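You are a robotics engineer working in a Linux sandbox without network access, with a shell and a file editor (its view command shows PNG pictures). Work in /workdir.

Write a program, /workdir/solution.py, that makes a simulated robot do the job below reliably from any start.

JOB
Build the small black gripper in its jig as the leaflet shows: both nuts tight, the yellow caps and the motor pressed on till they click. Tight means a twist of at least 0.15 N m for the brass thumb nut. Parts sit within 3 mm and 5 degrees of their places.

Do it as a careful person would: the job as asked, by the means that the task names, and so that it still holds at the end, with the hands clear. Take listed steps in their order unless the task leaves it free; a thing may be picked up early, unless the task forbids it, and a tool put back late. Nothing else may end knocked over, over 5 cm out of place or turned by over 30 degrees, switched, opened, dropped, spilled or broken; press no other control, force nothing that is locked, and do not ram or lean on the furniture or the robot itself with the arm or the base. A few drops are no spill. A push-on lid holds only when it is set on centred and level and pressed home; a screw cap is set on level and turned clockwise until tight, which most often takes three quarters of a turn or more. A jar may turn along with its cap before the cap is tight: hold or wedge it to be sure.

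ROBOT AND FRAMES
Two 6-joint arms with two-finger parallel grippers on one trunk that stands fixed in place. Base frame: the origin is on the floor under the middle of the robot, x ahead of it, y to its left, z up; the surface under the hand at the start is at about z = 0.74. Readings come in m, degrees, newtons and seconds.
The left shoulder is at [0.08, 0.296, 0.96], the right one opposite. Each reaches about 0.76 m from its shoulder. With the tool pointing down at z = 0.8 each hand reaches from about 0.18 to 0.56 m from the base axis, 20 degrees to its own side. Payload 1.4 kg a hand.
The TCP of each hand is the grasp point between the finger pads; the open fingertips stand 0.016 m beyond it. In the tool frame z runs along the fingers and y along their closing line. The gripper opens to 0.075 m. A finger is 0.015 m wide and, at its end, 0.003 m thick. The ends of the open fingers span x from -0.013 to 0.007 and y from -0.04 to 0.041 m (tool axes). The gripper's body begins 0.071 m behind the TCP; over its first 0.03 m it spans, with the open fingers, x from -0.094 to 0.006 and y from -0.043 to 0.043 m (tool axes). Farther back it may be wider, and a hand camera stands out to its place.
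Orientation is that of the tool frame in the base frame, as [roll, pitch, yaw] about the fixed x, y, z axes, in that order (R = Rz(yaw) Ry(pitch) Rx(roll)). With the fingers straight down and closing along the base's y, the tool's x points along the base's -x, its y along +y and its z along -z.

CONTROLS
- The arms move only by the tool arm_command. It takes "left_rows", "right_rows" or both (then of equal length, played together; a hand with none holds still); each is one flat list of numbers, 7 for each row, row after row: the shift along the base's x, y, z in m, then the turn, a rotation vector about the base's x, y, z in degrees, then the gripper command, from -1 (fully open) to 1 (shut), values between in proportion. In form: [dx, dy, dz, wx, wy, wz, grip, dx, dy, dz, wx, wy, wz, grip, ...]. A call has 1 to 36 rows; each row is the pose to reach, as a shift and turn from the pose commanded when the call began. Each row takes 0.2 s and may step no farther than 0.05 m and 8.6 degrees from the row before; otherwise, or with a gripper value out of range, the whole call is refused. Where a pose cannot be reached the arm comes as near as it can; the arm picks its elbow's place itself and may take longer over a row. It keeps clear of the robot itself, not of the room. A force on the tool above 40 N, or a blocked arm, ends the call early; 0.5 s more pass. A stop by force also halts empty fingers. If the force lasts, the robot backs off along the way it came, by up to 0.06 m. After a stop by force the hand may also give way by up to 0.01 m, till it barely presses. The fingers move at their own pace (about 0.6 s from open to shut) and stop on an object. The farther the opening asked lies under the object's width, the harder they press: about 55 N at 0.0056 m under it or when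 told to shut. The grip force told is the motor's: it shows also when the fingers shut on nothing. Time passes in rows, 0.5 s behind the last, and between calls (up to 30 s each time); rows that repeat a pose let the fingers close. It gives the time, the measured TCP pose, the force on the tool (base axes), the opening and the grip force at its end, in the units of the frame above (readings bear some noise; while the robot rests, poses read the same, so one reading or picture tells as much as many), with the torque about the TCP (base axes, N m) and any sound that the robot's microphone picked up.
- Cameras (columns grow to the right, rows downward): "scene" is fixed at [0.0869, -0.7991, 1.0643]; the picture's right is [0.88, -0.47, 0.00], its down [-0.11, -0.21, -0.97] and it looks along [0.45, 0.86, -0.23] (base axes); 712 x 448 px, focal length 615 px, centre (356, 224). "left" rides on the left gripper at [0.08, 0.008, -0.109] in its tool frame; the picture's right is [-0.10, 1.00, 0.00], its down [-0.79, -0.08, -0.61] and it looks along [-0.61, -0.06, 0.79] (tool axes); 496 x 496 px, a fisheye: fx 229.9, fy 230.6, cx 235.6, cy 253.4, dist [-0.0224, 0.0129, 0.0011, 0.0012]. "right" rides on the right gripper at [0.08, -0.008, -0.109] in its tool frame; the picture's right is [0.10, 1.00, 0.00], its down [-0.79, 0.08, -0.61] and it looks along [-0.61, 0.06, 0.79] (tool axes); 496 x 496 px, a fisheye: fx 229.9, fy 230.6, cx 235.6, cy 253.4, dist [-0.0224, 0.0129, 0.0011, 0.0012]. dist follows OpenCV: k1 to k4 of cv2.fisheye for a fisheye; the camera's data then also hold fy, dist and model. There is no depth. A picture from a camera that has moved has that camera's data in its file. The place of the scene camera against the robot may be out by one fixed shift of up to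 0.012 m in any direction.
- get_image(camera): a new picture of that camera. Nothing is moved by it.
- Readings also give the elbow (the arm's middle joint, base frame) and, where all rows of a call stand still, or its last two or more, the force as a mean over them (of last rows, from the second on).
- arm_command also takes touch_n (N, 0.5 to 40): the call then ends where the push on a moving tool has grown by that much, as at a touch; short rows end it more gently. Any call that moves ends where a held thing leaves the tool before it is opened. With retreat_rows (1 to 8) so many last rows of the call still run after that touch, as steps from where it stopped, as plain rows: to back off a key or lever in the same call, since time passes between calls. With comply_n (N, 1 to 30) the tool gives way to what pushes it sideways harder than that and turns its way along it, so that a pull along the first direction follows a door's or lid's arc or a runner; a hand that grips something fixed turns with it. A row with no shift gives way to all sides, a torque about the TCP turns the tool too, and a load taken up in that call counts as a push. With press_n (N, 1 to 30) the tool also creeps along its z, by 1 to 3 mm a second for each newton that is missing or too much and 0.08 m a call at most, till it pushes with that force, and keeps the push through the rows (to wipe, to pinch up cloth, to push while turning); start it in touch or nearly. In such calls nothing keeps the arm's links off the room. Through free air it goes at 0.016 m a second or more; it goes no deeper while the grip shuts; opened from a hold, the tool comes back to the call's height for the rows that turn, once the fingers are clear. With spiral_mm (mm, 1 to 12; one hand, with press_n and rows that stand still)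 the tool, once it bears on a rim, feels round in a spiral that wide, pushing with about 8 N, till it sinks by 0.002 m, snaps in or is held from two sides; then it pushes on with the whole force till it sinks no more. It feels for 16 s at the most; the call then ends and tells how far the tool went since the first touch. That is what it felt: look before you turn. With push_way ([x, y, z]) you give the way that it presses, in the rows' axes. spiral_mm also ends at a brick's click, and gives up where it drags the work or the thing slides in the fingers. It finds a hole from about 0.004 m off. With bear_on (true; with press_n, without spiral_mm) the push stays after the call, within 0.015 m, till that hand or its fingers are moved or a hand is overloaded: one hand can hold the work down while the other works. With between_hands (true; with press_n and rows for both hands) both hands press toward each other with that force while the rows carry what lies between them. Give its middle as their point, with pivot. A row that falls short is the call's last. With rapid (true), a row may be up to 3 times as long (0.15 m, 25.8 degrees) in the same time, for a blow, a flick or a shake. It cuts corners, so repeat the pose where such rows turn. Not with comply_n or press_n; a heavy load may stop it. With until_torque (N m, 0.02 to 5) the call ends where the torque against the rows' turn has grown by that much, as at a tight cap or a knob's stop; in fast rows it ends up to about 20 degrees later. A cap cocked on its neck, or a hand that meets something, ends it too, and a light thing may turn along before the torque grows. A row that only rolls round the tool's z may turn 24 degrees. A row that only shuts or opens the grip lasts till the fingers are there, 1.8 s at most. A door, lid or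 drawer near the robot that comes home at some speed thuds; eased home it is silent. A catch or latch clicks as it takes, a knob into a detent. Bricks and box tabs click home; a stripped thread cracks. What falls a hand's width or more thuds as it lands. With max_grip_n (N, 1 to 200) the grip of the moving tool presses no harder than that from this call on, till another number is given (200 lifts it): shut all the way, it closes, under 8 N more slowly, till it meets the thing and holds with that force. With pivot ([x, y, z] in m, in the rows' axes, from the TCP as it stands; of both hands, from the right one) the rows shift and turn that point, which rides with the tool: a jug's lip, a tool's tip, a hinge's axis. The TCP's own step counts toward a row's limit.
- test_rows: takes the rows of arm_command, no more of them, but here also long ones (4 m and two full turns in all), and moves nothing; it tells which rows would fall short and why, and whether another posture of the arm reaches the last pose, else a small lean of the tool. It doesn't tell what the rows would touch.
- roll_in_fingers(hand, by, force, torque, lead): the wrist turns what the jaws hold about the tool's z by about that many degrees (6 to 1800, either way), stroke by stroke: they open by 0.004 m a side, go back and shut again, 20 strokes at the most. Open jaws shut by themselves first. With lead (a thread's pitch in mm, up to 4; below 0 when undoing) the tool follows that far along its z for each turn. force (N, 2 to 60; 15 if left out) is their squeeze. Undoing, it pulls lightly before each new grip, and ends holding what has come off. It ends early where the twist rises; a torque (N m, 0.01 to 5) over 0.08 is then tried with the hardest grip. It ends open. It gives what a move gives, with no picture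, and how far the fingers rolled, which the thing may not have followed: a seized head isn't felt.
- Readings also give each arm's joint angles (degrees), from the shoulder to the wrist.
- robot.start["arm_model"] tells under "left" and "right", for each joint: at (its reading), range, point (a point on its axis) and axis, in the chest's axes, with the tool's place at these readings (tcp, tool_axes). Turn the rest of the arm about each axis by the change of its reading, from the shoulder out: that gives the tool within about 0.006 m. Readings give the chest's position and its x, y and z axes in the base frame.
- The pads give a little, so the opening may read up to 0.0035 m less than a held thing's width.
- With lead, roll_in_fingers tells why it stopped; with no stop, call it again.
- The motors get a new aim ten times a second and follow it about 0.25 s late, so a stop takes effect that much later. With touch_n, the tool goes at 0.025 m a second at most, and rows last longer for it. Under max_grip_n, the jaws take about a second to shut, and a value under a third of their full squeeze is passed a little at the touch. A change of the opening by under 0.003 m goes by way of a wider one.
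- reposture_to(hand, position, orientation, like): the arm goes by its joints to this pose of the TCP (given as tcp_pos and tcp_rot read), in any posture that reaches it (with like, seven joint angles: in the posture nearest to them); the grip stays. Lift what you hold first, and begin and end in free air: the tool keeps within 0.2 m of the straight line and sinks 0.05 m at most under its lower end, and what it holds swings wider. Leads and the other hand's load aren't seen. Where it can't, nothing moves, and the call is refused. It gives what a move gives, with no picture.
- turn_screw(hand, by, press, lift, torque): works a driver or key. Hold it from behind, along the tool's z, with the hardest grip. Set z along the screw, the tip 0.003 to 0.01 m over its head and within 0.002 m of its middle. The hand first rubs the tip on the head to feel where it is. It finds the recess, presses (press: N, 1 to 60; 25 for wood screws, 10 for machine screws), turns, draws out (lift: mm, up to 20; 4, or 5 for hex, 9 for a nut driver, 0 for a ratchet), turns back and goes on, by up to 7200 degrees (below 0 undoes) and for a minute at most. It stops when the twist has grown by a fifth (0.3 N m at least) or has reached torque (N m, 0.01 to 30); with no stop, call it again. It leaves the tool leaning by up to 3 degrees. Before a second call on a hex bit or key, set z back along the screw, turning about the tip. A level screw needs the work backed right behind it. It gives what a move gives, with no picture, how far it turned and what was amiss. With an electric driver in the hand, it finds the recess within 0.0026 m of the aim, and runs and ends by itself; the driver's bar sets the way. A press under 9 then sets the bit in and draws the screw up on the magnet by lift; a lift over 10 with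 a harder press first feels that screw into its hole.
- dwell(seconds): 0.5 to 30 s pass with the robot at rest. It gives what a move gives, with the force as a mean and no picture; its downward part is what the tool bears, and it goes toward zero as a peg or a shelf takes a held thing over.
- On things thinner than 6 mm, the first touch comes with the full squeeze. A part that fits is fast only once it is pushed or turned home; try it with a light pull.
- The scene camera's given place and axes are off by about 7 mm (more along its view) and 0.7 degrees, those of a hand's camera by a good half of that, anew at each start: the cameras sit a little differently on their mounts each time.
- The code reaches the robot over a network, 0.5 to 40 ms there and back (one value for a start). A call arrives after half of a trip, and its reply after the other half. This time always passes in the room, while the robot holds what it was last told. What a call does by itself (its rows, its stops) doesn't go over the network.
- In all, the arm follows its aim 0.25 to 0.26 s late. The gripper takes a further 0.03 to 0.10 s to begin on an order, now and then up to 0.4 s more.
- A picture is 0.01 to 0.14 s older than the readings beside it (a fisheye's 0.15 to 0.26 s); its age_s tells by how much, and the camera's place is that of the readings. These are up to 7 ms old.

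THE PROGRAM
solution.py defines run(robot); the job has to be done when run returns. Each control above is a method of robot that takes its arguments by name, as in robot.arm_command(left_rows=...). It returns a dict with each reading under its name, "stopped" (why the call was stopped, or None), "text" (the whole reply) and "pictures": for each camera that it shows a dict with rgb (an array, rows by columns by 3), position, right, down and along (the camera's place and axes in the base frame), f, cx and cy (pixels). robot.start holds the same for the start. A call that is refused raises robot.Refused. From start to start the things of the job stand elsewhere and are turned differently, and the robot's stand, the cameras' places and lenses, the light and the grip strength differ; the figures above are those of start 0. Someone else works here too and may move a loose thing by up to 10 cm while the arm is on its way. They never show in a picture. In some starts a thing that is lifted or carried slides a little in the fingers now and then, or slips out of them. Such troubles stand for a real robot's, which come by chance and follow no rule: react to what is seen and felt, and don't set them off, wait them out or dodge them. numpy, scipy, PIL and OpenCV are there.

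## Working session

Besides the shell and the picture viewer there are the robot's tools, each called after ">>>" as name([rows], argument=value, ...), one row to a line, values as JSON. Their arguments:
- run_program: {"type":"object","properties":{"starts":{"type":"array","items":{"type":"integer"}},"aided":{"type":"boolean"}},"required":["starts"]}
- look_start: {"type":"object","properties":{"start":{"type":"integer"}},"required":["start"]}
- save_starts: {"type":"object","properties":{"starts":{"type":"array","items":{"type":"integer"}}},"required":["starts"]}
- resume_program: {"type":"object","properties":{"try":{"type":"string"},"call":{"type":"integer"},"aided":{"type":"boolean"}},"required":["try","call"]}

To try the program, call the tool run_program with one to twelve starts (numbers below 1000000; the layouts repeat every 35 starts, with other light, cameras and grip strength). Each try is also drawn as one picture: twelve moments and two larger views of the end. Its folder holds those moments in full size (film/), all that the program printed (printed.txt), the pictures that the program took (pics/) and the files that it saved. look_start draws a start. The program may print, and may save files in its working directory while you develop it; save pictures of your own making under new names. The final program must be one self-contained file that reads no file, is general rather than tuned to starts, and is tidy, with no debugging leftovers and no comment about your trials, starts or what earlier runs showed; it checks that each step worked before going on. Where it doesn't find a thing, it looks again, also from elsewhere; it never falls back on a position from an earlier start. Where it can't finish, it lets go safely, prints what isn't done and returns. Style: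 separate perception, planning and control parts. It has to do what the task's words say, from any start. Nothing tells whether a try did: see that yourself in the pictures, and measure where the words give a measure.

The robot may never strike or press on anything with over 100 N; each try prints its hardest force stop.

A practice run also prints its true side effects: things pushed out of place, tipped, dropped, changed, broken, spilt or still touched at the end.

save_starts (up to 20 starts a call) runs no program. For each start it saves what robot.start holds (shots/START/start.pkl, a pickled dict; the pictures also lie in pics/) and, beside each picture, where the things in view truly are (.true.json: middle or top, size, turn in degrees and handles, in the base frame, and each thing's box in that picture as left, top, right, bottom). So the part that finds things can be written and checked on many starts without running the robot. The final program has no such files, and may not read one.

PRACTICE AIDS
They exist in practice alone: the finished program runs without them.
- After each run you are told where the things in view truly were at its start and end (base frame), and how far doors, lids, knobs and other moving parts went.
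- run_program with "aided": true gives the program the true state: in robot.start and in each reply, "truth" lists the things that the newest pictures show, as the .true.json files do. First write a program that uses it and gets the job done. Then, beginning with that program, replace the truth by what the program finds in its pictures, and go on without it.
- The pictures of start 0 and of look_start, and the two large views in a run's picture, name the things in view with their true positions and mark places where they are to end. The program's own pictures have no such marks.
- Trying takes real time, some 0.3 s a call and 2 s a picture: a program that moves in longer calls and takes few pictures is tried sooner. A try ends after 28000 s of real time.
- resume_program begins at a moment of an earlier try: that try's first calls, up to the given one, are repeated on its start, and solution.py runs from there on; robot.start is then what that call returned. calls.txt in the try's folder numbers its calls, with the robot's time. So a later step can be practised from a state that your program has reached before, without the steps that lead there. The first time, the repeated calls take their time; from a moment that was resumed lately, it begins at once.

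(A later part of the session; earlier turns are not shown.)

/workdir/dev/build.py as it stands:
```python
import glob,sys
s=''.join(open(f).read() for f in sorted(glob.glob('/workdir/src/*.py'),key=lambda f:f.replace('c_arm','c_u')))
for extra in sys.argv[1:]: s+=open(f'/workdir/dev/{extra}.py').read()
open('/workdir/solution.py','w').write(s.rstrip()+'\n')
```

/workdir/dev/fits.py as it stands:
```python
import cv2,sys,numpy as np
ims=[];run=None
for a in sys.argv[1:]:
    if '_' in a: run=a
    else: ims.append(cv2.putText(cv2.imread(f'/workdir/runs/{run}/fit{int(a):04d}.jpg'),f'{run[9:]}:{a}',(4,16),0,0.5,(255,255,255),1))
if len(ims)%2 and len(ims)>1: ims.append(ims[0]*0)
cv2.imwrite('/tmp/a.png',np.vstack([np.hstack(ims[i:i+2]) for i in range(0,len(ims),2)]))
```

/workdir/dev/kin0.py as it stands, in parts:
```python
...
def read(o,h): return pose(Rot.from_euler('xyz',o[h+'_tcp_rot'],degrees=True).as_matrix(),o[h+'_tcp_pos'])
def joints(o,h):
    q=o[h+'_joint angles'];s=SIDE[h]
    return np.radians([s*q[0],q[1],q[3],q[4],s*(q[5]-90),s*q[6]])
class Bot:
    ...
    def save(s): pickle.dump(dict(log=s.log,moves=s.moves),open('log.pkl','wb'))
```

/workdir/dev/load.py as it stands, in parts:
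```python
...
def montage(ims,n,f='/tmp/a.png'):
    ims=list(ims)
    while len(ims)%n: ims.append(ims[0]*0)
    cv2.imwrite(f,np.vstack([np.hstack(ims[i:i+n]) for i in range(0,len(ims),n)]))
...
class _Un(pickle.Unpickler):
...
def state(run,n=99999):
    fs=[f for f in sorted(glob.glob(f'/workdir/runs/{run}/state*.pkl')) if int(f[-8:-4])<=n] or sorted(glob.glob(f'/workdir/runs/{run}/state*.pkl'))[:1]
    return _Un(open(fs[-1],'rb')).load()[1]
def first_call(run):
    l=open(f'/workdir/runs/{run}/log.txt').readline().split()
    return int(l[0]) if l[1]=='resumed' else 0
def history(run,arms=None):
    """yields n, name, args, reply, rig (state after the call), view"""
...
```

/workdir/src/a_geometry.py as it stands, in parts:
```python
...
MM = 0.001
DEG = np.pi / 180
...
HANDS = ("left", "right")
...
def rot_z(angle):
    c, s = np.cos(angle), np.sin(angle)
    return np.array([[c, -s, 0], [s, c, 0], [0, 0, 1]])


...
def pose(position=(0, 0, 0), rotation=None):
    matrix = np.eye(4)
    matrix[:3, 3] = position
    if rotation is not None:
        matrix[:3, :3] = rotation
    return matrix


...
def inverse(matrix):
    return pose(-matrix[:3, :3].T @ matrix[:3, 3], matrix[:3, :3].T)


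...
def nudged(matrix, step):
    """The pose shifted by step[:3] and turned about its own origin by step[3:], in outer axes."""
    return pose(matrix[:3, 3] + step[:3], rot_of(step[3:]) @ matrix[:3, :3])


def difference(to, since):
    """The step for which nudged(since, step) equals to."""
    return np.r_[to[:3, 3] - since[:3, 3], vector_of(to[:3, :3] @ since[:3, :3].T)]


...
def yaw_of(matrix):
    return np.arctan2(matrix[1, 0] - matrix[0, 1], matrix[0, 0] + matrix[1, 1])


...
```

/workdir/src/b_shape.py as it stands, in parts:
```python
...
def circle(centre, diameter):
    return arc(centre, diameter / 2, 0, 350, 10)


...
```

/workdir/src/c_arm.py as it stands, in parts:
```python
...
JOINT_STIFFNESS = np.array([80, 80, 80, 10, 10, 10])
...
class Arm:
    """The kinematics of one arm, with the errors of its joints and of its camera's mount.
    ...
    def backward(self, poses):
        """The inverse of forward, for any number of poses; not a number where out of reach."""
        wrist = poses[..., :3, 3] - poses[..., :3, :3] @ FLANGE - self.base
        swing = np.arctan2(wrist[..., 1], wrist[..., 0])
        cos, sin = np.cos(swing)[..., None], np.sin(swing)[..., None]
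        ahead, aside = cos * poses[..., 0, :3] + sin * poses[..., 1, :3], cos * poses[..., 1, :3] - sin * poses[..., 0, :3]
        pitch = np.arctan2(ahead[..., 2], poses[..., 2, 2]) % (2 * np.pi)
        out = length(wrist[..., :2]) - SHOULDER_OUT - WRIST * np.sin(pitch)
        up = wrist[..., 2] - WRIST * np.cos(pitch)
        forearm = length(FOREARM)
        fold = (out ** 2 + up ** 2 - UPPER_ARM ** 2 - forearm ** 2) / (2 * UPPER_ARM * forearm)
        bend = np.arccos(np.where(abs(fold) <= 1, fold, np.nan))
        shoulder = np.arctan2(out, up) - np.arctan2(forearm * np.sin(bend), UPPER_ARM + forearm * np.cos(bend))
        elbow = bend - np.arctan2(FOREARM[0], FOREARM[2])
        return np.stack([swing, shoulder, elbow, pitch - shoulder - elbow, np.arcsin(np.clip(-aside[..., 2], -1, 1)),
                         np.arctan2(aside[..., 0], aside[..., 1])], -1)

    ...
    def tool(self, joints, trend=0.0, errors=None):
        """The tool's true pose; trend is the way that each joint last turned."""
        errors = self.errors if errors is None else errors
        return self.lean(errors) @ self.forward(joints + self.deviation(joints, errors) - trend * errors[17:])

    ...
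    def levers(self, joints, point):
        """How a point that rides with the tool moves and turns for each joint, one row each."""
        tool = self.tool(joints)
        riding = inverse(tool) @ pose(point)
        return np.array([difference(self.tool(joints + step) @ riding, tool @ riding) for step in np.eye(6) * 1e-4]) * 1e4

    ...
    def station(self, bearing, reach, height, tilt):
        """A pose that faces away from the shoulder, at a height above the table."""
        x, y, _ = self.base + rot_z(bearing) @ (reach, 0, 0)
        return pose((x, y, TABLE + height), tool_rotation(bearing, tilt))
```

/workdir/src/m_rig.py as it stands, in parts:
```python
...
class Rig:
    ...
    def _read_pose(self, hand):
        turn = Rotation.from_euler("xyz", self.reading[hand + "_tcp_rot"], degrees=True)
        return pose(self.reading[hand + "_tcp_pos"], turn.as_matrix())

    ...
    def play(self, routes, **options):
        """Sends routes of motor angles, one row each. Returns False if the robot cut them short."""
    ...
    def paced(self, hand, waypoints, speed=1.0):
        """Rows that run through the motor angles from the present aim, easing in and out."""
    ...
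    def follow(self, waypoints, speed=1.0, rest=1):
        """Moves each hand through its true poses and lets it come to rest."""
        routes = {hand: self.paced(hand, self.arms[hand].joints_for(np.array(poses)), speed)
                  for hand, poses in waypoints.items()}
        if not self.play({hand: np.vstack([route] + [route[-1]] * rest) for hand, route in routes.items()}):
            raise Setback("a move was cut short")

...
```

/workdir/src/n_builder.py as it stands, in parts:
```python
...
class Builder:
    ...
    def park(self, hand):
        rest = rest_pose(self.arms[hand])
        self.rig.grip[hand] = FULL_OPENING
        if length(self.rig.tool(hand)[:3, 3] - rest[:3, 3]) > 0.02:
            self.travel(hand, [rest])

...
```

```bash
cd /workdir; dev/lg 013_start41 | grep -v " near "| cut -c1-170
```

```text
506 resumed /workdir/runs/011_start41/state0506.pkl .53
506 == right gear cap left 13.60 24.00 False 2.70
509 hover [-1.1 .2 -1.0 0] .65
512 touch [-.2 .1 -3.3 0 -.1 .1]
513 floor -1.14 [-.7 .8 2.0 0 -.1 .2]
516 shut 12.50 [-2.0 0 -1.1 0 .3 0] [-.3 .1 -1.2 0 .1 0] .51
520 set [-.1 1.4 -2.5 .2 .1 .2] 12.50
524 == right gear cap right 13.60 24.00 True 1.46
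527 hover [.3 -1.4 -.9 0] .64
530 touch [-.3 .9 -5.0 .2 .1 .1]
531 floor 1.15 [-2.0 -.4 2.0 .2 .1 -.1]
534 shut 12.50 [-.6 0 1.1 0 .1 0] [.6 .5 1.1 -.1 0 0] .35
538 watch [.7 .3 1.5 -.1 1.3 0] .32 [-3.5 4.2 2.8] .50 seat [.7 .2 0] cam [-.5 .7 -.2]
540 watch [.8 .2 1.3 -.1 1.5 0] .31 [-.7 1.8 6.1] .47 seat [.6 .2 0] cam [-.2 .5 -.7]
542 wiggle 3.30 2 [1.7 .5 5.7 .2 -.3 -.2] [-3.8 -1.5 1.8]
543 watch [.8 .2 1.4 -.1 1.7 0] .37 [.4 1.2 6.9] .54 seat [.6 .1 0] cam [.5 .2 .6]
546 [t=890] heard: snap
546 wiggle 3.30 2 [-.3 -.6 .2 0 .1 -.2] [-.1 .1 2.4]
547 wiggle -1.00 3 [-.3 .1 0 -.1 .1 0] [-.2 -.6 2.0]
548 wiggle .00 6 [.4 0 -.8 .1 .1 0] [3.4 1.4 6.3]
549 wiggle .00 10 [-.9 -.2 -2.1 -.1 .2 -.1] [1.3 .8 9.4]
551 wiggle .00 14 [-1.9 -.5 -3.6 -.1 .7 0] [-2.8 -.7 10.8]
556 seated [.4 0 -1.9 -.1 -1.0 0] .66
557 SAVED right gear cap t=926
557 == left pad right 15.00 50.00 True 3.02
559 hover [2.7 -1.2 -.7 -.8] .57
562 touch [-.3 .2 -4.7 .1 -.1 .1]
563 floor .65 [-3.7 .5 2.0 .2 0 .9]
566 shut 14.00 [-1.8 0 -1.8 0 .3 0] [-.8 .5 -2.2 -.1 1.2 -.2] .49
570 watch [-2.6 .3 -1.5 -.2 4.6 .2] .52 [-8.1 -.9 5.5] .66 seat [0 .3 0] cam [-.8 .5 .9]
572 watch [-1.8 .4 -1.5 -.1 5.0 -.2] .56 [-8.9 -.8 5.5] .66 seat [-.2 .4 0] cam [-.1 -.7 -.2]
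573 SAVED above left pad t=948
574 wiggle 14.00 2 [1.7 0 17.0 .3 -.7 -.1] [-2.1 -1.3 2.3]
575 watch [-1.1 .4 -1.6 -.1 5.1 0] .60 [-7.4 -1.0 5.5] .63 seat [-.4 .7 0] cam [-.5 1.1 1.8]
578 wiggle 14.00 2 [.9 .5 17.4 0 -.4 0] [-2.5 -.3 2.8]
581 wiggle 14.00 2 [2.3 .5 18.2 .3 -.6 0] [-1.5 -1.3 3.0]
584 wiggle 14.00 2 [2.0 1.6 18.8 .3 -.7 0] [-3.4 -2.0 3.5]
587 wiggle 14.00 2 [3.6 2.3 19.6 .6 -1.2 .2] [-.2 .7 3.3]
590 wiggle 14.00 2 [1.1 3.0 18.8 .1 -.4 .2] [-6.3 -4.0 1.9]
591 watch [-.8 .4 -1.6 -.1 5.2 -.1] .62 [-7.2 -1.0 5.6] .63 seat [.2 .3 0] cam [.4 0 2.0]
594 wiggle 14.00 2 [2.2 1.2 17.9 .2 -.4 .2] [-2.5 -1.3 3.5]
597 wiggle 14.00 2 [1.8 1.6 18.8 .2 -.6 .3] [-5.4 -2.8 3.4]
600 wiggle 14.00 2 [3.2 1.7 18.9 .5 -.9 0] [-2.3 .1 1.9]
603 wiggle 14.00 2 [2.4 1.1 19.2 .5 -.9 -.1] [-.3 .4 3.2]
606 wiggle 14.00 2 [2.9 .6 18.6 .3 -.9 .2] [-4.9 -1.9 3.8]
609 wiggle 14.00 2 [-2.7 -.6 6.3 -.1 .5 .4] [-1.1 -.7 1.7]
610 wiggle -1.00 3 [3.0 .7 4.1 .1 -1.0 -.1] [-1.9 -.8 2.7]
612 wiggle -1.00 5 [.4 3.0 .6 1.3 -.1 .9] [-1.9 -.9 4.5]
617 seated [.8 -.1 .8 .2 -3.1 1.3] .61
618 SAVED left pad t=1067
618 == right pad right 15.00 50.00 True 3.07
620 hover [-1.2 1.0 -1.1 -.6] .60
623 touch [-.3 -2.3 -5.5 -.3 .3 .1]
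624 floor 1.04 [-5.2 -5.3 2.1 -.4 .5 1.3]
627 shut 14.00 [0 0 1.5 0 .3 0] [-.1 .4 2.0 0 1.0 0] .44
631 watch [-1.4 .3 2.0 -.1 3.6 .2] .68 [-4.0 2.2 4.3] .74 seat [.7 0 0] cam [-1.1 .8 .9]
633 watch [-1.1 .3 1.9 -.1 3.6 .2] .73 [-3.0 2.1 4.2] .79 seat [.7 .1 0] cam [-.1 -.1 .5]
634 SAVED above right pad t=1092
635 wiggle 14.00 2 [2.3 -.6 17.1 .1 -.8 -.3] [-1.0 -1.5 3.3]
636 watch [-1.1 .3 2.0 -.1 3.6 .2] .70 [-3.2 2.1 4.1] .75 seat [-.3 1.4 0] cam [0 .3 2.2]
639 wiggle 14.00 2 [1.3 .8 18.5 0 -.2 0] [-2.7 -1.9 4.2]
642 wiggle 14.00 2 [1.9 1.5 18.9 .2 -.6 0] [.9 -1.2 4.5]
645 wiggle 14.00 2 [1.1 .8 18.5 -.1 -.4 -.1] [-3.1 -.7 4.3]
648 wiggle 14.00 2 [1.1 1.0 18.2 .2 -.6 -.1] [-6.8 -2.4 5.1]
651 wiggle 14.00 2 [1.5 2.2 18.8 .2 -.5 .2] [-2.9 -.2 3.1]
652 watch [-1.1 .3 2.0 -.1 3.6 .2] .67 [-3.5 2.1 4.2] .73 seat [-.9 1.1 0] cam [-.2 .9 2.2]
655 wiggle 14.00 2 [1.5 .6 18.3 .2 -.4 -.2] [-6.9 -3.0 4.6]
658 wiggle 14.00 2 [1.1 -.2 18.5 -.1 -.6 -.1] [-2.4 -1.9 3.7]
661 wiggle 14.00 2 [.7 .5 17.2 -.1 0 0] [-4.9 -1.1 3.1]
664 wiggle 14.00 2 [2.2 1.3 18.9 .3 -.8 0] [.8 .5 5.0]
667 wiggle 14.00 2 [3.3 -.4 18.9 .1 -1.1 -.6] [-.1 -1.1 2.8]
670 wiggle 14.00 2 [1.8 1.2 18.6 .2 -.9 .1] [-1.3 .3 3.8]
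673 wiggle 14.00 2 [3.0 .5 19.0 .4 -1.0 -.3] [.4 .6 3.8]
676 wiggle 14.00 2 [1.9 0 19.1 0 -.5 0] [4.1 2.2 1.8]
676 Traceback (most recent call last):
```

```bash
cd /workdir; python dev/fits.py 013_start41 534 540 556 566 572 591 617 627 633 652
```

```text
(no output)
```

View /tmp/a.png

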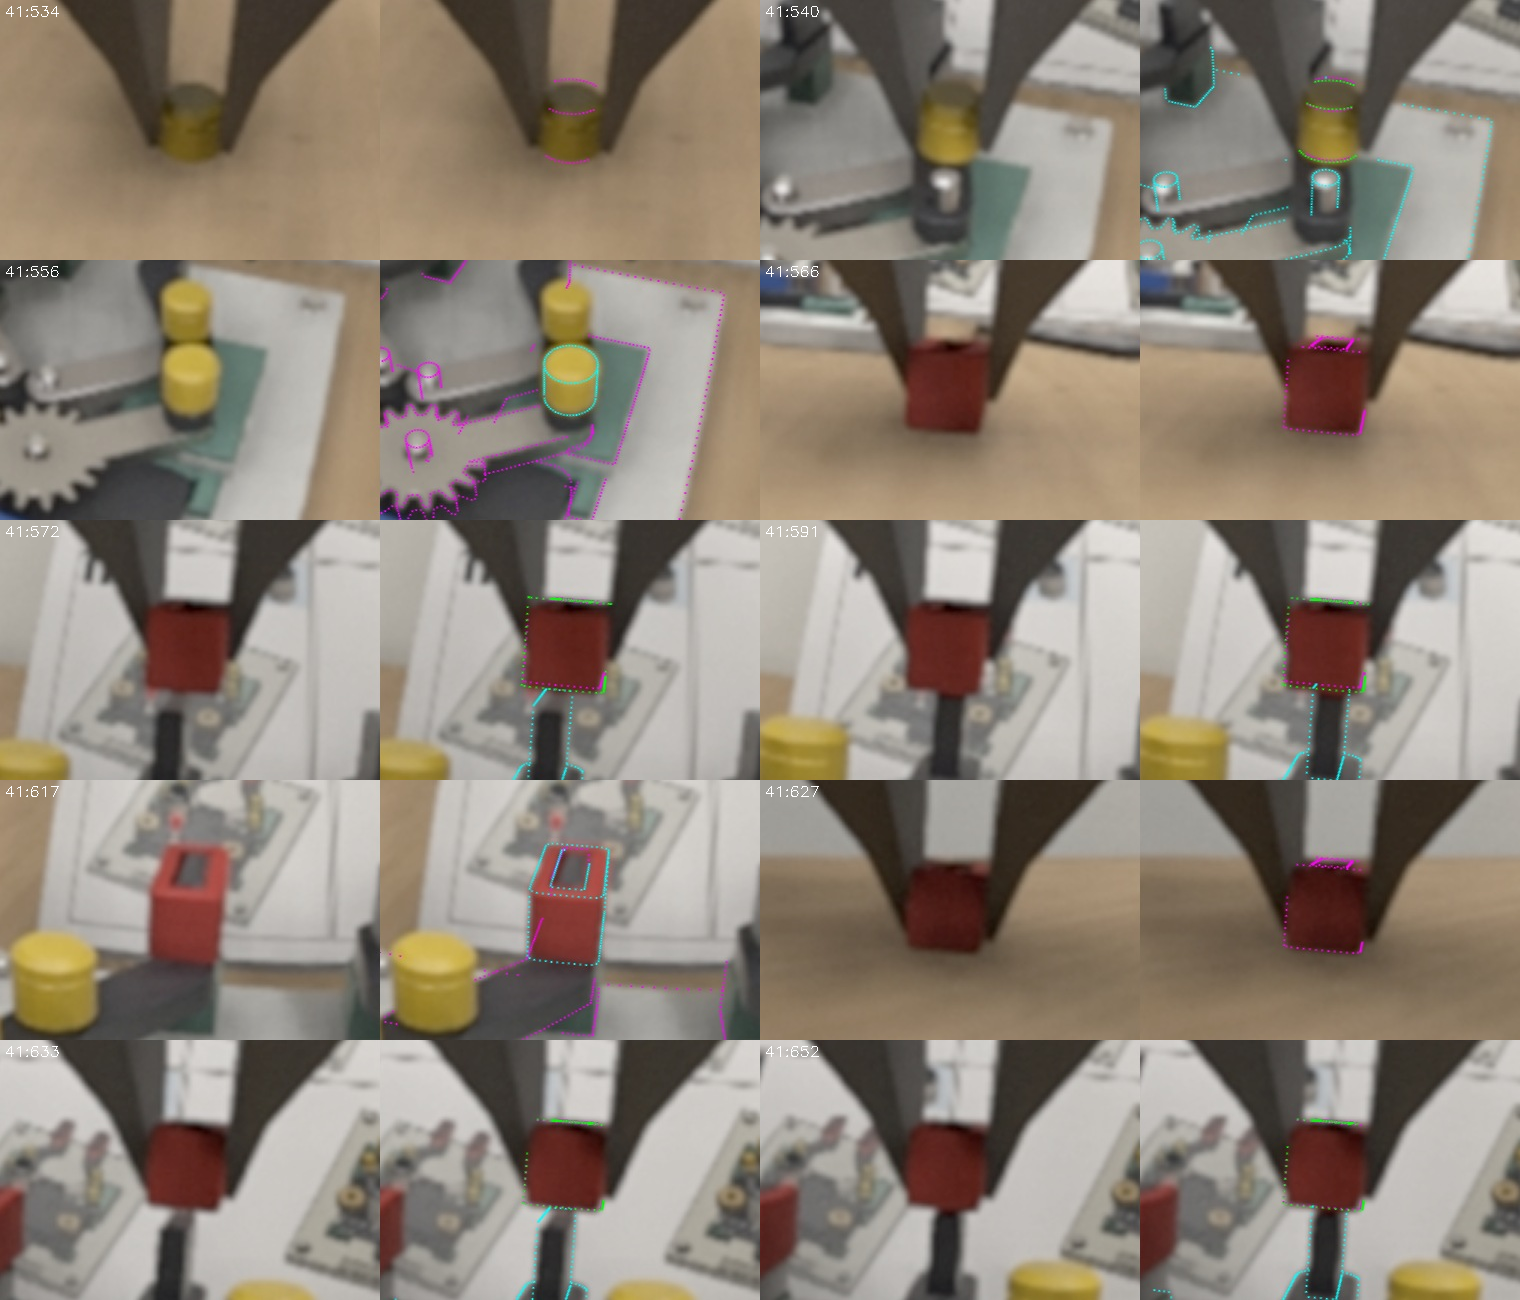

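```bash
cd /workdir; cat > /tmp/t.py <<'E'
exec(open('/workdir/dev/load.py').read())
run='013_start41';b=state(run,634);_,_,(lab,load,goal)=_Un(open(f'/workdir/runs/{run}/state0634.pkl','rb')).load()
np.set_printoptions(precision=1,floatmode='fixed');h='right';aim=None
for n,name,k,o,rig,v in history(run,b.arms):
    if n==634: aim=b.rig.aim[h];print(rig.joints[h]/DEG, goal[:3,3]*1000)
    if n>634 and n<668 and name=='arm_command':
        r=np.array(k[h+'_rows']).reshape(-1,7)[-1];aim=nudged(aim,r[:6]*(1,1,1,DEG,DEG,DEG));ja=b.arms[h].backward(aim)
        R=rot_z(yaw_of(rig.tool(h)@load.pivot)).T
        f=lambda T:R@difference(T@load.reckoned,goal)[:3]/MM
        print(n,'aim',f(b.arms[h].tool(ja)),'enc',f(b.arms[h].tool(rig.joints[h])),'est',f(rig.tool(h)),'dq',np.round((ja-rig.joints[h])/DEG*100).astype(int),rig.trend[h][1:4])
print(b.arms[h].errors[17:]/DEG*100)
E
python /tmp/t.py
```

```text
[23.1 59.5 67.7 -0.5 18.5 16.8] [667.3 -86.9 773.3]
635 aim [-12.6  -1.8  -8.6] enc [ 1.8  0.9 17.0] est [ 2.3 -0.6 17.1] dq [ 18 167   2 270 -52   6] [ 1.0  1.0 -1.0]
637 aim [ 2.1  4.4 28.2] enc [ 0.2  2.1 21.7] est [ 0.8  0.7 21.7] dq [  3 -56   5 -36 -32  -9] [ 0.2 -1.0  1.0]
638 aim [ 0.0  3.0 16.6] enc [-0.1  1.6 19.1] est [ 0.3  0.3 19.1] dq [  6  48 -48  15 -23 -13] [ 0.1  1.0 -1.0]
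639 aim [-10.6  -0.8  -9.7] enc [ 2.0  2.7 16.9] est [ 2.4  1.4 16.8] dq [  2 171  67 126 -57   3] [ 1.0 -1.0 -1.0]
640 aim [-0.3  3.7 26.4] enc [-1.5  3.3 21.1] est [-0.9  1.9 21.2] dq [ -2 -47 -10  15   1  14] [-1.0  1.0  1.0]
641 aim [-1.1  2.3 16.2] enc [ 0.1  3.0 21.8] est [ 0.5  2.0 21.7] dq [  1  47  20 -30  11   1] [-0.5  0.4 -0.2]
642 aim [-13.3  -2.7 -11.8] enc [ 1.2  3.3 17.2] est [ 1.6  2.2 17.2] dq [ -5 180  63 193 -38  -9] [ 1.0  1.0 -1.0]
643 aim [ 3.9  2.4 26.6] enc [ 0.1  1.2 19.6] est [ 0.1  1.3 19.6] dq [ -4 -32 -39 -32  -1   4] [ 0.9 -1.0  1.0]
644 aim [ 2.3  0.1 14.8] enc [ 2.3  1.7 20.5] est [ 2.1  1.8 20.5] dq [-10  66  -8 -28  14  15] [ 1.0 -0.8 -1.0]
645 aim [ -9.6  -4.3 -12.3] enc [ 3.8  1.5 16.9] est [ 3.7  1.5 16.8] dq [-16 186  76 140 -64   3] [ 1.0 -0.9 -1.0]
646 aim [ 1.4  3.2 25.0] enc [-0.4  1.1 18.9] est [-0.2  0.9 18.9] dq [  6 -49  -3 -21 -13  11] [-1.0  0.5  1.0]
647 aim [ 0.8  2.5 16.3] enc [ 0.6  1.7 18.6] est [ 0.6  1.3 18.5] dq [  7  38 -20 -18   0  -9] [-0.8  1.0 -1.0]
648 aim [-11.1  -1.4 -11.6] enc [ 1.7  4.4 16.5] est [ 2.2  2.9 16.5] dq [-12 201   6 215 -45  -7] [ 0.6  1.0 -1.0]
649 aim [ 2.6  1.2 26.7] enc [ 0.7  1.5 21.1] est [ 0.7  1.6 21.0] dq [-13 -58  20 -29 -16 -14] [-1.0 -1.0  1.0]
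650 aim [ 1.9 -1.1 18.1] enc [ 0.5  0.0 18.8] est [ 0.2  0.8 18.7] dq [-14  26 -31  -1   5   7] [-1.0  1.0 -1.0]
651 aim [ -9.6  -6.3 -10.8] enc [ 3.0  0.5 17.0] est [ 2.6  1.7 17.0] dq [-17 188  40 179 -21   3] [ 1.0  0.2 -1.0]
653 aim [ 3.0 -1.5 25.6] enc [ 0.5 -0.7 18.7] est [ 0.2  0.9 18.8] dq [-28 -82  60 -84 -56 -37] [-1.0  1.0  1.0]
654 aim [ 3.2 -1.2 21.5] enc [ 2.3 -1.2 18.8] est [ 1.8  0.3 18.8] dq [  1 -17 -16  12  13   4] [-1.0  1.0 -1.0]
655 aim [-10.9  -4.6 -11.4] enc [ 2.6  1.5 16.6] est [ 2.7  1.0 16.6] dq [-12 181  60 166  -6   6] [ 0.6  0.8 -1.0]
656 aim [ 0.4  1.8 19.3] enc [ 1.1  0.3 21.5] est [ 1.7 -1.1 21.6] dq [ 20  21  23 -51  23  20] [ 1.0 -1.0  1.0]
657 aim [ 0.2  3.2 18.2] enc [ 0.3  2.1 20.5] est [ 0.9  0.6 20.6] dq [  7  24  19 -60 -15 -17] [ 0.9  0.8 -1.0]
658 aim [-11.4  -2.9 -11.9] enc [ 1.6  1.9 16.8] est [ 2.1  0.5 16.8] dq [ -3 203  22 187 -75  10] [ 1.0  1.0 -1.0]
659 aim [-0.6  1.8 25.8] enc [-2.5  2.4 21.2] est [-3.1  3.9 21.2] dq [-15 -39  -3  -8 -16 -24] [-1.0  1.0 -1.0]
660 aim [-1.0 -2.0 15.0] enc [-1.9 -1.1 18.6] est [-2.5  0.3 18.5] dq [-15  64 -61  25 -16   5] [-0.7  1.0 -1.0]
661 aim [-12.0  -4.1  -9.8] enc [-0.7 -0.2 15.5] est [-1.2  1.3 15.5] dq [ -7 171  60 102 -57   8] [ 1.0 -1.0  0.3]
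662 aim [ 5.3 -1.6 19.5] enc [ 3.9  0.0 21.5] est [ 3.4  1.5 21.6] dq [-20  42 -37  -2  -9  -4] [ 1.0 -1.0  1.0]
663 aim [ 4.6 -1.8 14.6] enc [ 4.3 -0.3 21.2] est [ 3.7  1.2 21.2] dq [-13  81 -16 -40   2   8] [ 1.0 -0.2 -0.6]
664 aim [ -7.2  -5.6 -12.5] enc [ 6.8  0.4 17.2] est [ 6.3  1.9 17.2] dq [-10 206  17 229 -43  -9] [ 1.0  1.0 -1.0]
665 aim [ 0.8  1.6 24.9] enc [ 1.0  0.0 20.5] est [ 1.1 -0.1 20.6] dq [ 12 -54  17   8  -2  16] [-1.0  1.0  1.0]
666 aim [ 0.1  3.8 18.9] enc [ 0.7  1.6 18.6] est [ 0.8  1.3 18.5] dq [ 22   2 -12   9   6  -4] [-0.6  1.0 -1.0]
667 aim [-13.0  -1.5 -11.8] enc [ 2.4  3.2 17.2] est [ 2.9  1.8 17.2] dq [ -1 180  37 252 -77  -5] [ 0.9  1.0 -1.0]
[13.9  0.4  0.9  2.6 -0.2 -0.1]
```

```bash
cd /workdir; cat > /tmp/t.py <<'E'
exec(open('/workdir/dev/load.py').read())
D={}
for run in ['011_start0','011_start36','011_start41','011_start50']:
    lines=[l.split() for l in open(f'/workdir/runs/{run}/log.txt')];lines=[l for l in lines if l and l[0].isdigit()]
    free=set()
    for i,l in enumerate(lines):
        if l[1] in('near','lifted') or (l[1]=='down' and lines[i+1][1]=='down'): free.add(int(l[0]))
        if l[1]=='hover': free.add(int(l[0])-1)
    aim=None;prev=None
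    for n,name,k,o,rig,v in history(run):
        if aim is None: aim=dict(rig.aim);prev={h:rig.arms[h].backward(aim[h]) for h in HANDS}
        if name!='arm_command': continue
        for h in HANDS:
            if h+'_rows' in k:
                r=np.array(k[h+'_rows']).reshape(-1,7)[-1];aim[h]=nudged(aim[h],r[:6]*(1,1,1,DEG,DEG,DEG))
                if o['stopped'] or 'out of reach' in o['text']: aim[h]=rig._read_pose(h)
                elif n in free: D.setdefault((run,h),[]).append(np.r_[rig.arms[h].backward(aim[h])-prev[h],rig.joints[h]-prev[h],rig.joints[h]]/DEG)
            prev[h]=rig.joints[h]
pickle.dump(D,open('/tmp/fr.pkl','wb'))
ims=[]
for key in [('011_start36','left'),('011_start41','left'),('011_start41','right')]:
    d=np.array(D[key])
    for j in range(5):
        im=np.full((260,300,3),255,'u1')
        for g in np.arange(-1,1.1,.25): cv2.line(im,(0,int(130-g*120)),(300,int(130-g*120)),(0,0,0) if g==0 else (220,220,220))
        for g in (-2,-1,0,1,2): cv2.line(im,(int(150+60*g),0),(int(150+60*g),260),(200,200,200))
        for x,y in zip(d[:,j],d[:,j]-d[:,6+j]): cv2.circle(im,(int(150+60*(np.clip(x,-2,2)+np.tanh((x-np.clip(x,-2,2))/10)*.45)),int(130-y*120)),2,(0,0,200),-1)
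        cv2.rectangle(im,(0,0),(299,259),(0,0,0));cv2.putText(im,f'j{j+1}',(4,16),0,.5,(0,0,0));ims.append(im)
montage(ims,5)
E
python /tmp/t.py
```

```text
(no output)
```

View /tmp/a.png

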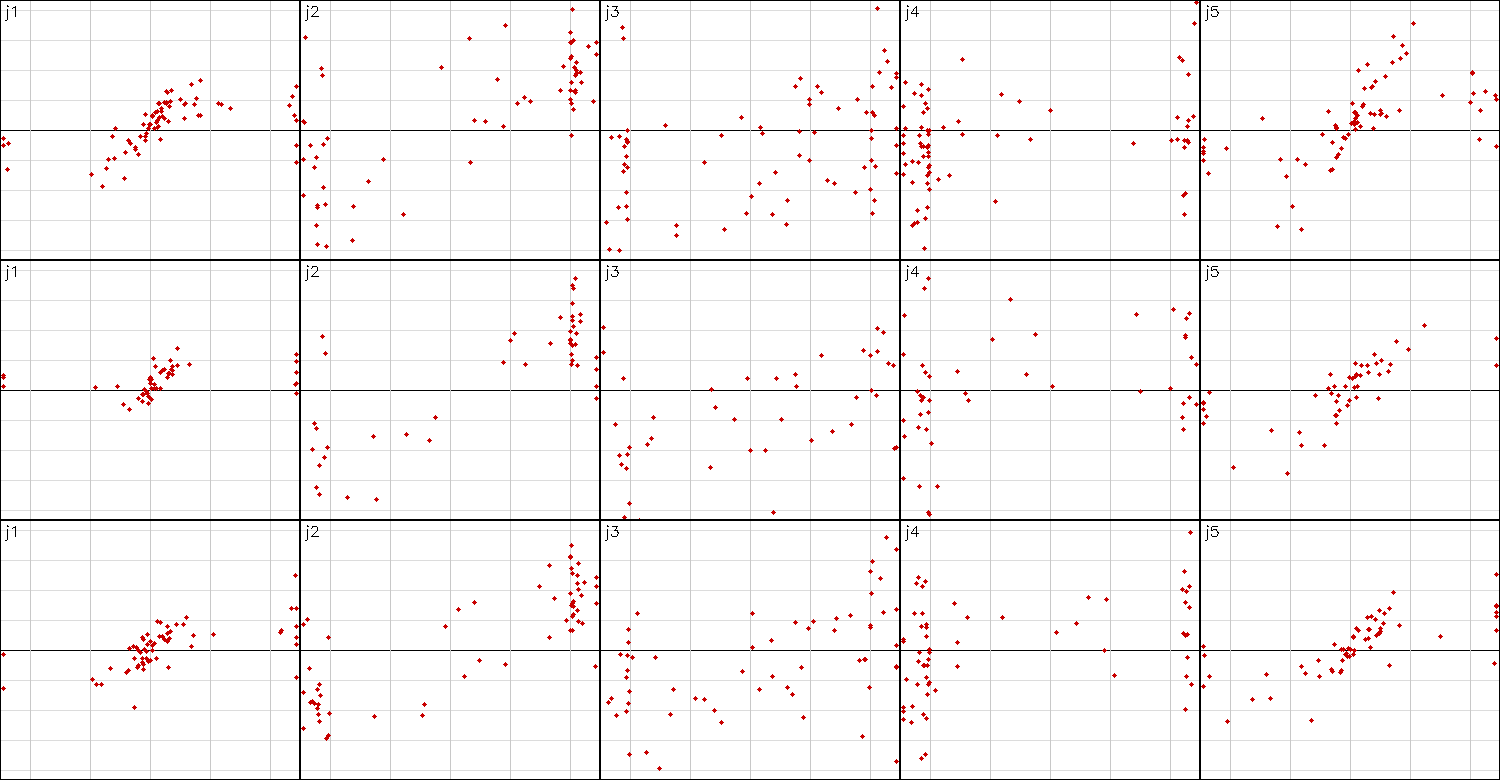

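```bash
cd /workdir; cat > /tmp/t.py <<'E'
exec(open('/workdir/dev/load.py').read())
run='013_start41';b=state(run,634);h='right';E=[];last=None
for n,name,k,o,rig,v in history(run,b.arms):
    if name=='arm_command':
        E.append(np.r_[rig.joints[h]/DEG,o[h+'_joint angles']]);last=o
        if 636<n<645: print(n,np.array(o[h+'_tcp_pos'])*1000,o[h+'_tcp_rot'],rig.joints[h]/DEG,o[h+'_joint angles'],'| L',np.array(o['left_tcp_pos'])*1000,o['left_tcp_rot'],o['left_joint angles'][:4])
    elif name=='get_image' and k['camera']==h:
        p=o['pictures'][h];C=pose(p['position'],np.c_[p['right'],p['down'],p['along']]);print('   cam',n,difference(inverse(rig._read_pose(h))@C,b.arms[h].drawn_mount)/U)
print({k:v for k,v in p.items() if k!='rgb'},o.keys())
D=pickle.load(open('/tmp/fr.pkl','rb'));d=np.array(D['011_start41','right']);e=(d[:,:6]-d[:,6:12])[(d[:,1]>1.5)&(d[:,3]<-1.5)];print(e.std(0));print(np.corrcoef(e[:,1:4].T))
E
python /tmp/t.py
```

```text
   cam 527 [-0.48  0.64 -0.33  0.03 -0.06  0.09]
   cam 534 [-0.65  1.15 -0.22  0.01 -0.07  0.04]
   cam 538 [-0.25  0.78 -0.22  0.02 -0.05  0.05]
   cam 540 [-0.89  0.84 -0.18  0.04  0.    0.1 ]
   cam 543 [-0.63  0.77 -0.45  0.03  0.    0.04]
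   cam 556 [-1.15  1.   -0.3   0.06 -0.04  0.06]
   cam 559 [-0.56  0.88  0.04  0.07  0.    0.08]
   cam 566 [-0.66  0.79  0.07  0.05 -0.1   0.05]
   cam 570 [-0.75  0.86 -0.02  0.01 -0.03  0.03]
   cam 572 [-0.6   1.23  0.08  0.13 -0.06  0.06]
   cam 575 [-0.69  1.07 -0.12  0.03 -0.02  0.04]
   cam 591 [-1.02  0.3   0.47  0.07  0.    0.05]
   cam 617 [-0.51  0.93  0.14  0.09 -0.08  0.06]
   cam 620 [-1.11  0.82  0.36  0.02 -0.03 -0.  ]
   cam 627 [-1.25  0.73  0.5   0.17 -0.05  0.03]
   cam 631 [-0.56  0.96 -0.26  0.13 -0.03  0.03]
   cam 633 [-0.93  0.9   0.1   0.07 -0.01  0.02]
   cam 636 [-0.96  0.97 -0.09  0.1   0.01  0.04]
637 [667.  -81.4 817.9] [175.2, 54.7, 174.7] [23.41 60.06 66.41  0.92 18.5  17.02] [23.4, 60.2, 0.0, 66.2, 1.0, 108.5, 17.0] | L [320.3 391.4 954.3] [-178.5, 14.1, -161.4] [-20.3, -2.4, 0.0, 112.0]
638 [666.6 -82.  815.3] [175.0, 55.0, 174.6] [23.37 60.03 67.35 -0.34 18.44 16.92] [23.4, 60.1, 0.0, 67.1, -0.2, 108.4, 16.9] | L [320.3 391.4 954.3] [-178.5, 14.1, -161.4] [-20.3, -2.4, 0.0, 112.0]
639 [668.7 -80.9 813.1] [174.8, 55.2, 174.5] [23.38 60.74 66.65 -0.59 18.39 16.89] [23.4, 60.9, 0.0, 66.4, -0.5, 108.3, 16.9] | L [320.3 391.4 954.3] [-178.5, 14.1, -161.4] [-20.3, -2.4, 0.0, 112.0]
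640 [665.2 -80.3 817.3] [175.0, 54.8, 174.9] [23.52 59.68 67.41  0.12 18.26 16.9 ] [23.5, 59.8, 0.0, 67.1, 0.3, 108.3, 16.9] | L [320.3 391.4 954.3] [-178.5, 14.1, -161.4] [-20.3, -2.4, 0.0, 112.0]
641 [666.8 -80.6 818. ] [174.6, 55.1, 174.4] [23.44 59.8  67.24 -0.17 18.3  17.01] [23.4, 59.9, 0.0, 67.0, -0.1, 108.2, 17.0] | L [320.3 391.4 954.3] [-178.5, 14.1, -161.4] [-20.3, -2.4, 0.0, 112.0]
642 [667.7 -80.4 813.4] [174.3, 55.6, 174.1] [23.45 60.31 67.76 -1.73 18.41 16.97] [23.4, 60.5, 0.0, 67.4, -1.5, 108.4, 17.0] | L [320.3 391.4 954.3] [-178.5, 14.1, -161.4] [-20.3, -2.4, 0.0, 112.0]
643 [667.  -82.3 815.8] [175.5, 54.4, 175.3] [23.26 60.29 66.26  1.08 18.11 16.69] [23.2, 60.4, 0.0, 66.0, 1.3, 108.0, 16.7] | L [320.3 391.4 954.3] [-178.5, 14.1, -161.4] [-20.3, -2.4, 0.0, 112.0]
644 [669.  -81.9 816.8] [174.8, 55.0, 174.5] [23.24 60.38 66.3   0.29 18.23 16.88] [23.2, 60.6, 0.0, 66.0, 0.4, 108.3, 16.9] | L [320.3 391.4 954.3] [-178.5, 14.1, -161.4] [-20.3, -2.4, 0.0, 112.0]
   cam 652 [-0.54  1.14 -0.04  0.12 -0.04  0.05]
{'position': array([ 0.53, -0.09,  0.81]), 'right': array([-0.03,  1.  , -0.02]), 'down': array([-0.06,  0.02,  1.  ]), 'along': array([1.  , 0.03, 0.06]), 'f': 229.9, 'cx': 235.6, 'cy': 253.4, 'fy': 230.6, 'dist': array([-0.02,  0.01,  0.  ,  0.  ]), 'model': 'fisheye', 'age_s': 0.228} dict_keys(['stopped', 'text', 'time_s', 'left_tcp_pos', 'left_tcp_rot', 'left_wrist_force', 'left_moment', 'left_gripper_width', 'left_grasp_force', 'left_joint angles', 'left_elbow', 'right_tcp_pos', 'right_tcp_rot', 'right_wrist_force', 'right_moment', 'right_gripper_width', 'right_grasp_force', 'right_joint angles', 'right_elbow', "right joints allow a turn about the tool's z of", 'chest position', 'chest axes', 'pictures'])
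[0.14 0.22 0.44 0.33 0.17 0.26]
[[ 1.   -0.73  0.45]
 [-0.73  1.   -0.77]
 [ 0.45 -0.77  1.  ]]
```

```bash
cd /workdir; cat > /tmp/t.py <<'E'
exec(open('/workdir/dev/load.py').read())
ims=[]
for run,H in [('011_start36','left'),('011_start41','right')]:
    lines=[l.split() for l in open(f'/workdir/runs/{run}/log.txt')];lines=[l for l in lines if l and l[0].isdigit()]
    free=set();D=[]
    for i,l in enumerate(lines):
        if l[1] in('near','lifted') or (l[1]=='down' and lines[i+1][1]=='down'): free.add(int(l[0]))
        if l[1]=='hover': free.add(int(l[0])-1)
    aim=None;prev=None
    for n,name,k,o,rig,v in history(run):
        if aim is None: aim=dict(rig.aim);prev={h:rig.arms[h].backward(aim[h]) for h in HANDS}
        if name!='arm_command': continue
        for h in HANDS:
            if h+'_rows' in k:
                r=np.array(k[h+'_rows']).reshape(-1,7)[-1];aim[h]=nudged(aim[h],r[:6]*(1,1,1,DEG,DEG,DEG))
                if o['stopped'] or 'out of reach' in o['text']: aim[h]=rig._read_pose(h)
                elif n in free and h==H:
                    a=Arm(h,o['chest position']);T=rig._read_pose(h);tau=-a.levers(rig.joints[h],T[:3,3])@np.r_[o[h+'_wrist_force'],o[h+'_moment']]
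                    D.append(np.r_[np.r_[a.backward(aim[h])-rig.joints[h],rig.joints[h]-prev[h],tau/JOINT_STIFFNESS]/DEG,n])
            prev[h]=rig.joints[h]
    d=np.array(D)
    def plot(X,Y,C,t):
        im=np.full((260,300,3),255,'u1')
        for g in np.arange(-1,1.1,.25): cv2.line(im,(0,int(130-g*120)),(300,int(130-g*120)),(0,0,0) if g==0 else (220,220,220));cv2.line(im,(int(150+g*120),0),(int(150+g*120),260),(0,0,0) if g==0 else (220,220,220))
        for x,y,c in zip(X,Y,C): cv2.circle(im,(int(150+120*x),int(130-y*120)),2,(0,0,200) if c>.5 else (200,0,0) if c<-.5 else (0,160,0),-1)
        cv2.rectangle(im,(0,0),(299,259),(0,0,0));cv2.putText(im,t,(4,16),0,.5,(0,0,0));ims.append(im)
    for j in (1,2): plot(d[:,j],d[:,12+j],d[:,6+j],f'j{j+1} torque vs dq')
    for j in (1,2,3): plot(d[:,18]/250-1.1,d[:,j],d[:,6+j],f'j{j+1} dq vs call')
montage(ims,5)
E
python /tmp/t.py
```

```text
(no output)
```

View /tmp/a.png

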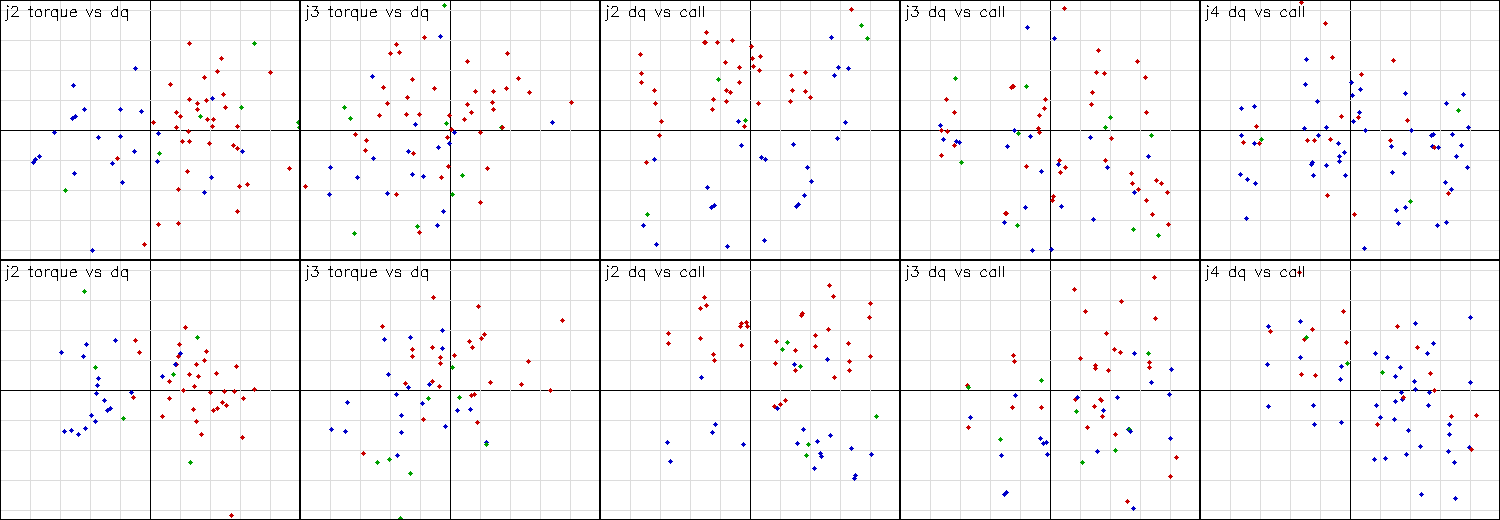

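```bash
cd /workdir; cat > dev/x2.py <<'E'
def experiment(b):
    rig = b.rig
    b.park('left'); b.park('right')
    rig.follow({'left': [b.arms['left'].station(20 * DEG, 0.64, 0.2, 50 * DEG)], 'right': [b.arms['right'].station(-10 * DEG, 0.48, 0.13, 20 * DEG)]})
    q0 = {h: b.arms[h].backward(rig.aim[h]) for h in HANDS}; out = []
    for j in (1, 2, 3, 4):
        for s in np.r_[0, np.arange(1, 9), np.arange(7, -9, -1), np.arange(-7, 1)] * 0.15:
            rig.play({h: [q0[h] + s * DEG * np.eye(6)[j]] for h in HANDS})
            out.append([j, s, *((rig.joints['left'] - q0['left']) / DEG), *((rig.joints['right'] - q0['right']) / DEG)])
    for i in range(8):
        d = np.array([0, -3, -1, 3, 0, 0]) * DEG * (1 if i < 4 else 0.6 + 0.2 * i)
        rig.play({h: rig.paced(h, [q0[h] + d], 0.3) for h in HANDS}); rig.play({h: rig.paced(h, [q0[h]], 0.08) for h in HANDS})
        out.append([9, 0, *((rig.joints['left'] - q0['left']) / DEG), *((rig.joints['right'] - q0['right']) / DEG)])
    np.save('steps.npy', out)
E
python dev/build.py x2 harness
```

```text
(no output)
```

>>> resume_program(try="011_start41", call=45)

```text
start 41: the program ran to its end; ended at 223 s after 150 calls; force stops 0; side effects: none; picture: runs/014_start41/film.png
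truly, at the start (base frame, m): gripper body middle [0.642, 0.105, 0.757], turned -91.0 degrees; brass gear link middle [0.683, 0.255, 0.752], turned 63.0 degrees; idler link middle [0.42, 0.173, 0.752], turned 1.0 degrees; left gripper finger middle [0.645, 0.384, 0.753], turned 58.0 degrees; finger pad middle [0.387, 0.281, 0.748], turned 121.0 degrees; steel gear link middle [0.44, -0.239, 0.752], turned 3.0 degrees; idler link middle [0.393, -0.054, 0.752], turned 134.0 degrees; right gripper finger middle [0.325, -0.266, 0.753], turned 86.0 degrees; finger pad middle [0.401, -0.172, 0.748], turned -94.0 degrees; drive pinion middle [0.561, 0.306, 0.751], turned 39.0 degrees; gear sensor middle [0.56, 0.229, 0.744], turned 96.0 degrees; gripper cover middle [0.602, -0.239, 0.743], turned -144.0 degrees; pin cap middle [0.335, 0.33, 0.746], turned 151.0 degrees; pin cap middle [0.635, 0.191, 0.746], turned 45.0 degrees; brass thumb nut middle [0.352, -0.325, 0.748], turned -45.0 degrees; pin cap middle [0.578, -0.396, 0.746], turned 49.0 degrees
truly, at the end (base frame, m): gripper body middle [0.642, 0.105, 0.757], turned -91.0 degrees; brass gear link middle [0.683, 0.255, 0.752], turned 63.0 degrees; idler link middle [0.42, 0.173, 0.752], turned 1.0 degrees; left gripper finger middle [0.645, 0.384, 0.753], turned 58.0 degrees; finger pad middle [0.387, 0.281, 0.748], turned 121.0 degrees; steel gear link middle [0.44, -0.239, 0.752], turned 3.0 degrees; idler link middle [0.393, -0.054, 0.752], turned 134.0 degrees; right gripper finger middle [0.325, -0.266, 0.753], turned 86.0 degrees; finger pad middle [0.401, -0.172, 0.748], turned -94.0 degrees; drive pinion middle [0.561, 0.306, 0.751], turned 39.0 degrees; gear sensor middle [0.56, 0.229, 0.744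], turned 96.0 degrees; gripper cover middle [0.602, -0.239, 0.743], turned -144.0 degrees; pin cap middle [0.335, 0.33, 0.746], turned 151.0 degrees; pin cap middle [0.635, 0.191, 0.746], turned 45.0 degrees; brass thumb nut middle [0.352, -0.325, 0.748], turned -45.0 degrees; pin cap middle [0.578, -0.396, 0.746], turned 49.0 degrees
real 93 cpu 1
```

```bash
cd /workdir; cat > /tmp/t.py <<'E'
exec(open('/workdir/dev/load.py').read())
d=np.load('/workdir/runs/014_start41/steps.npy');ims=[]
for o in (2,8):
    im=np.full((400,1500,3),255,'u1')
    for g in np.arange(-1.25,1.3,.25): cv2.line(im,(0,int(200-g*150)),(1500,int(200-g*150)),(225,225,225))
    for c,col in ((1,(0,0,0)),(o+1,(0,0,220)),(o+2,(0,160,0)),(o+3,(220,0,0)),(o+4,(0,160,220))):
        P=np.c_[np.arange(len(d))*10.5+5,200-150*d[:,c]].astype(np.int32);cv2.polylines(im,[P],False,col,1,cv2.LINE_AA)
        for p in P: cv2.circle(im,tuple(map(int,p)),2,col,-1)
    ims.append(im)
montage(ims,1)
E
python /tmp/t.py
```

```text
(no output)
```

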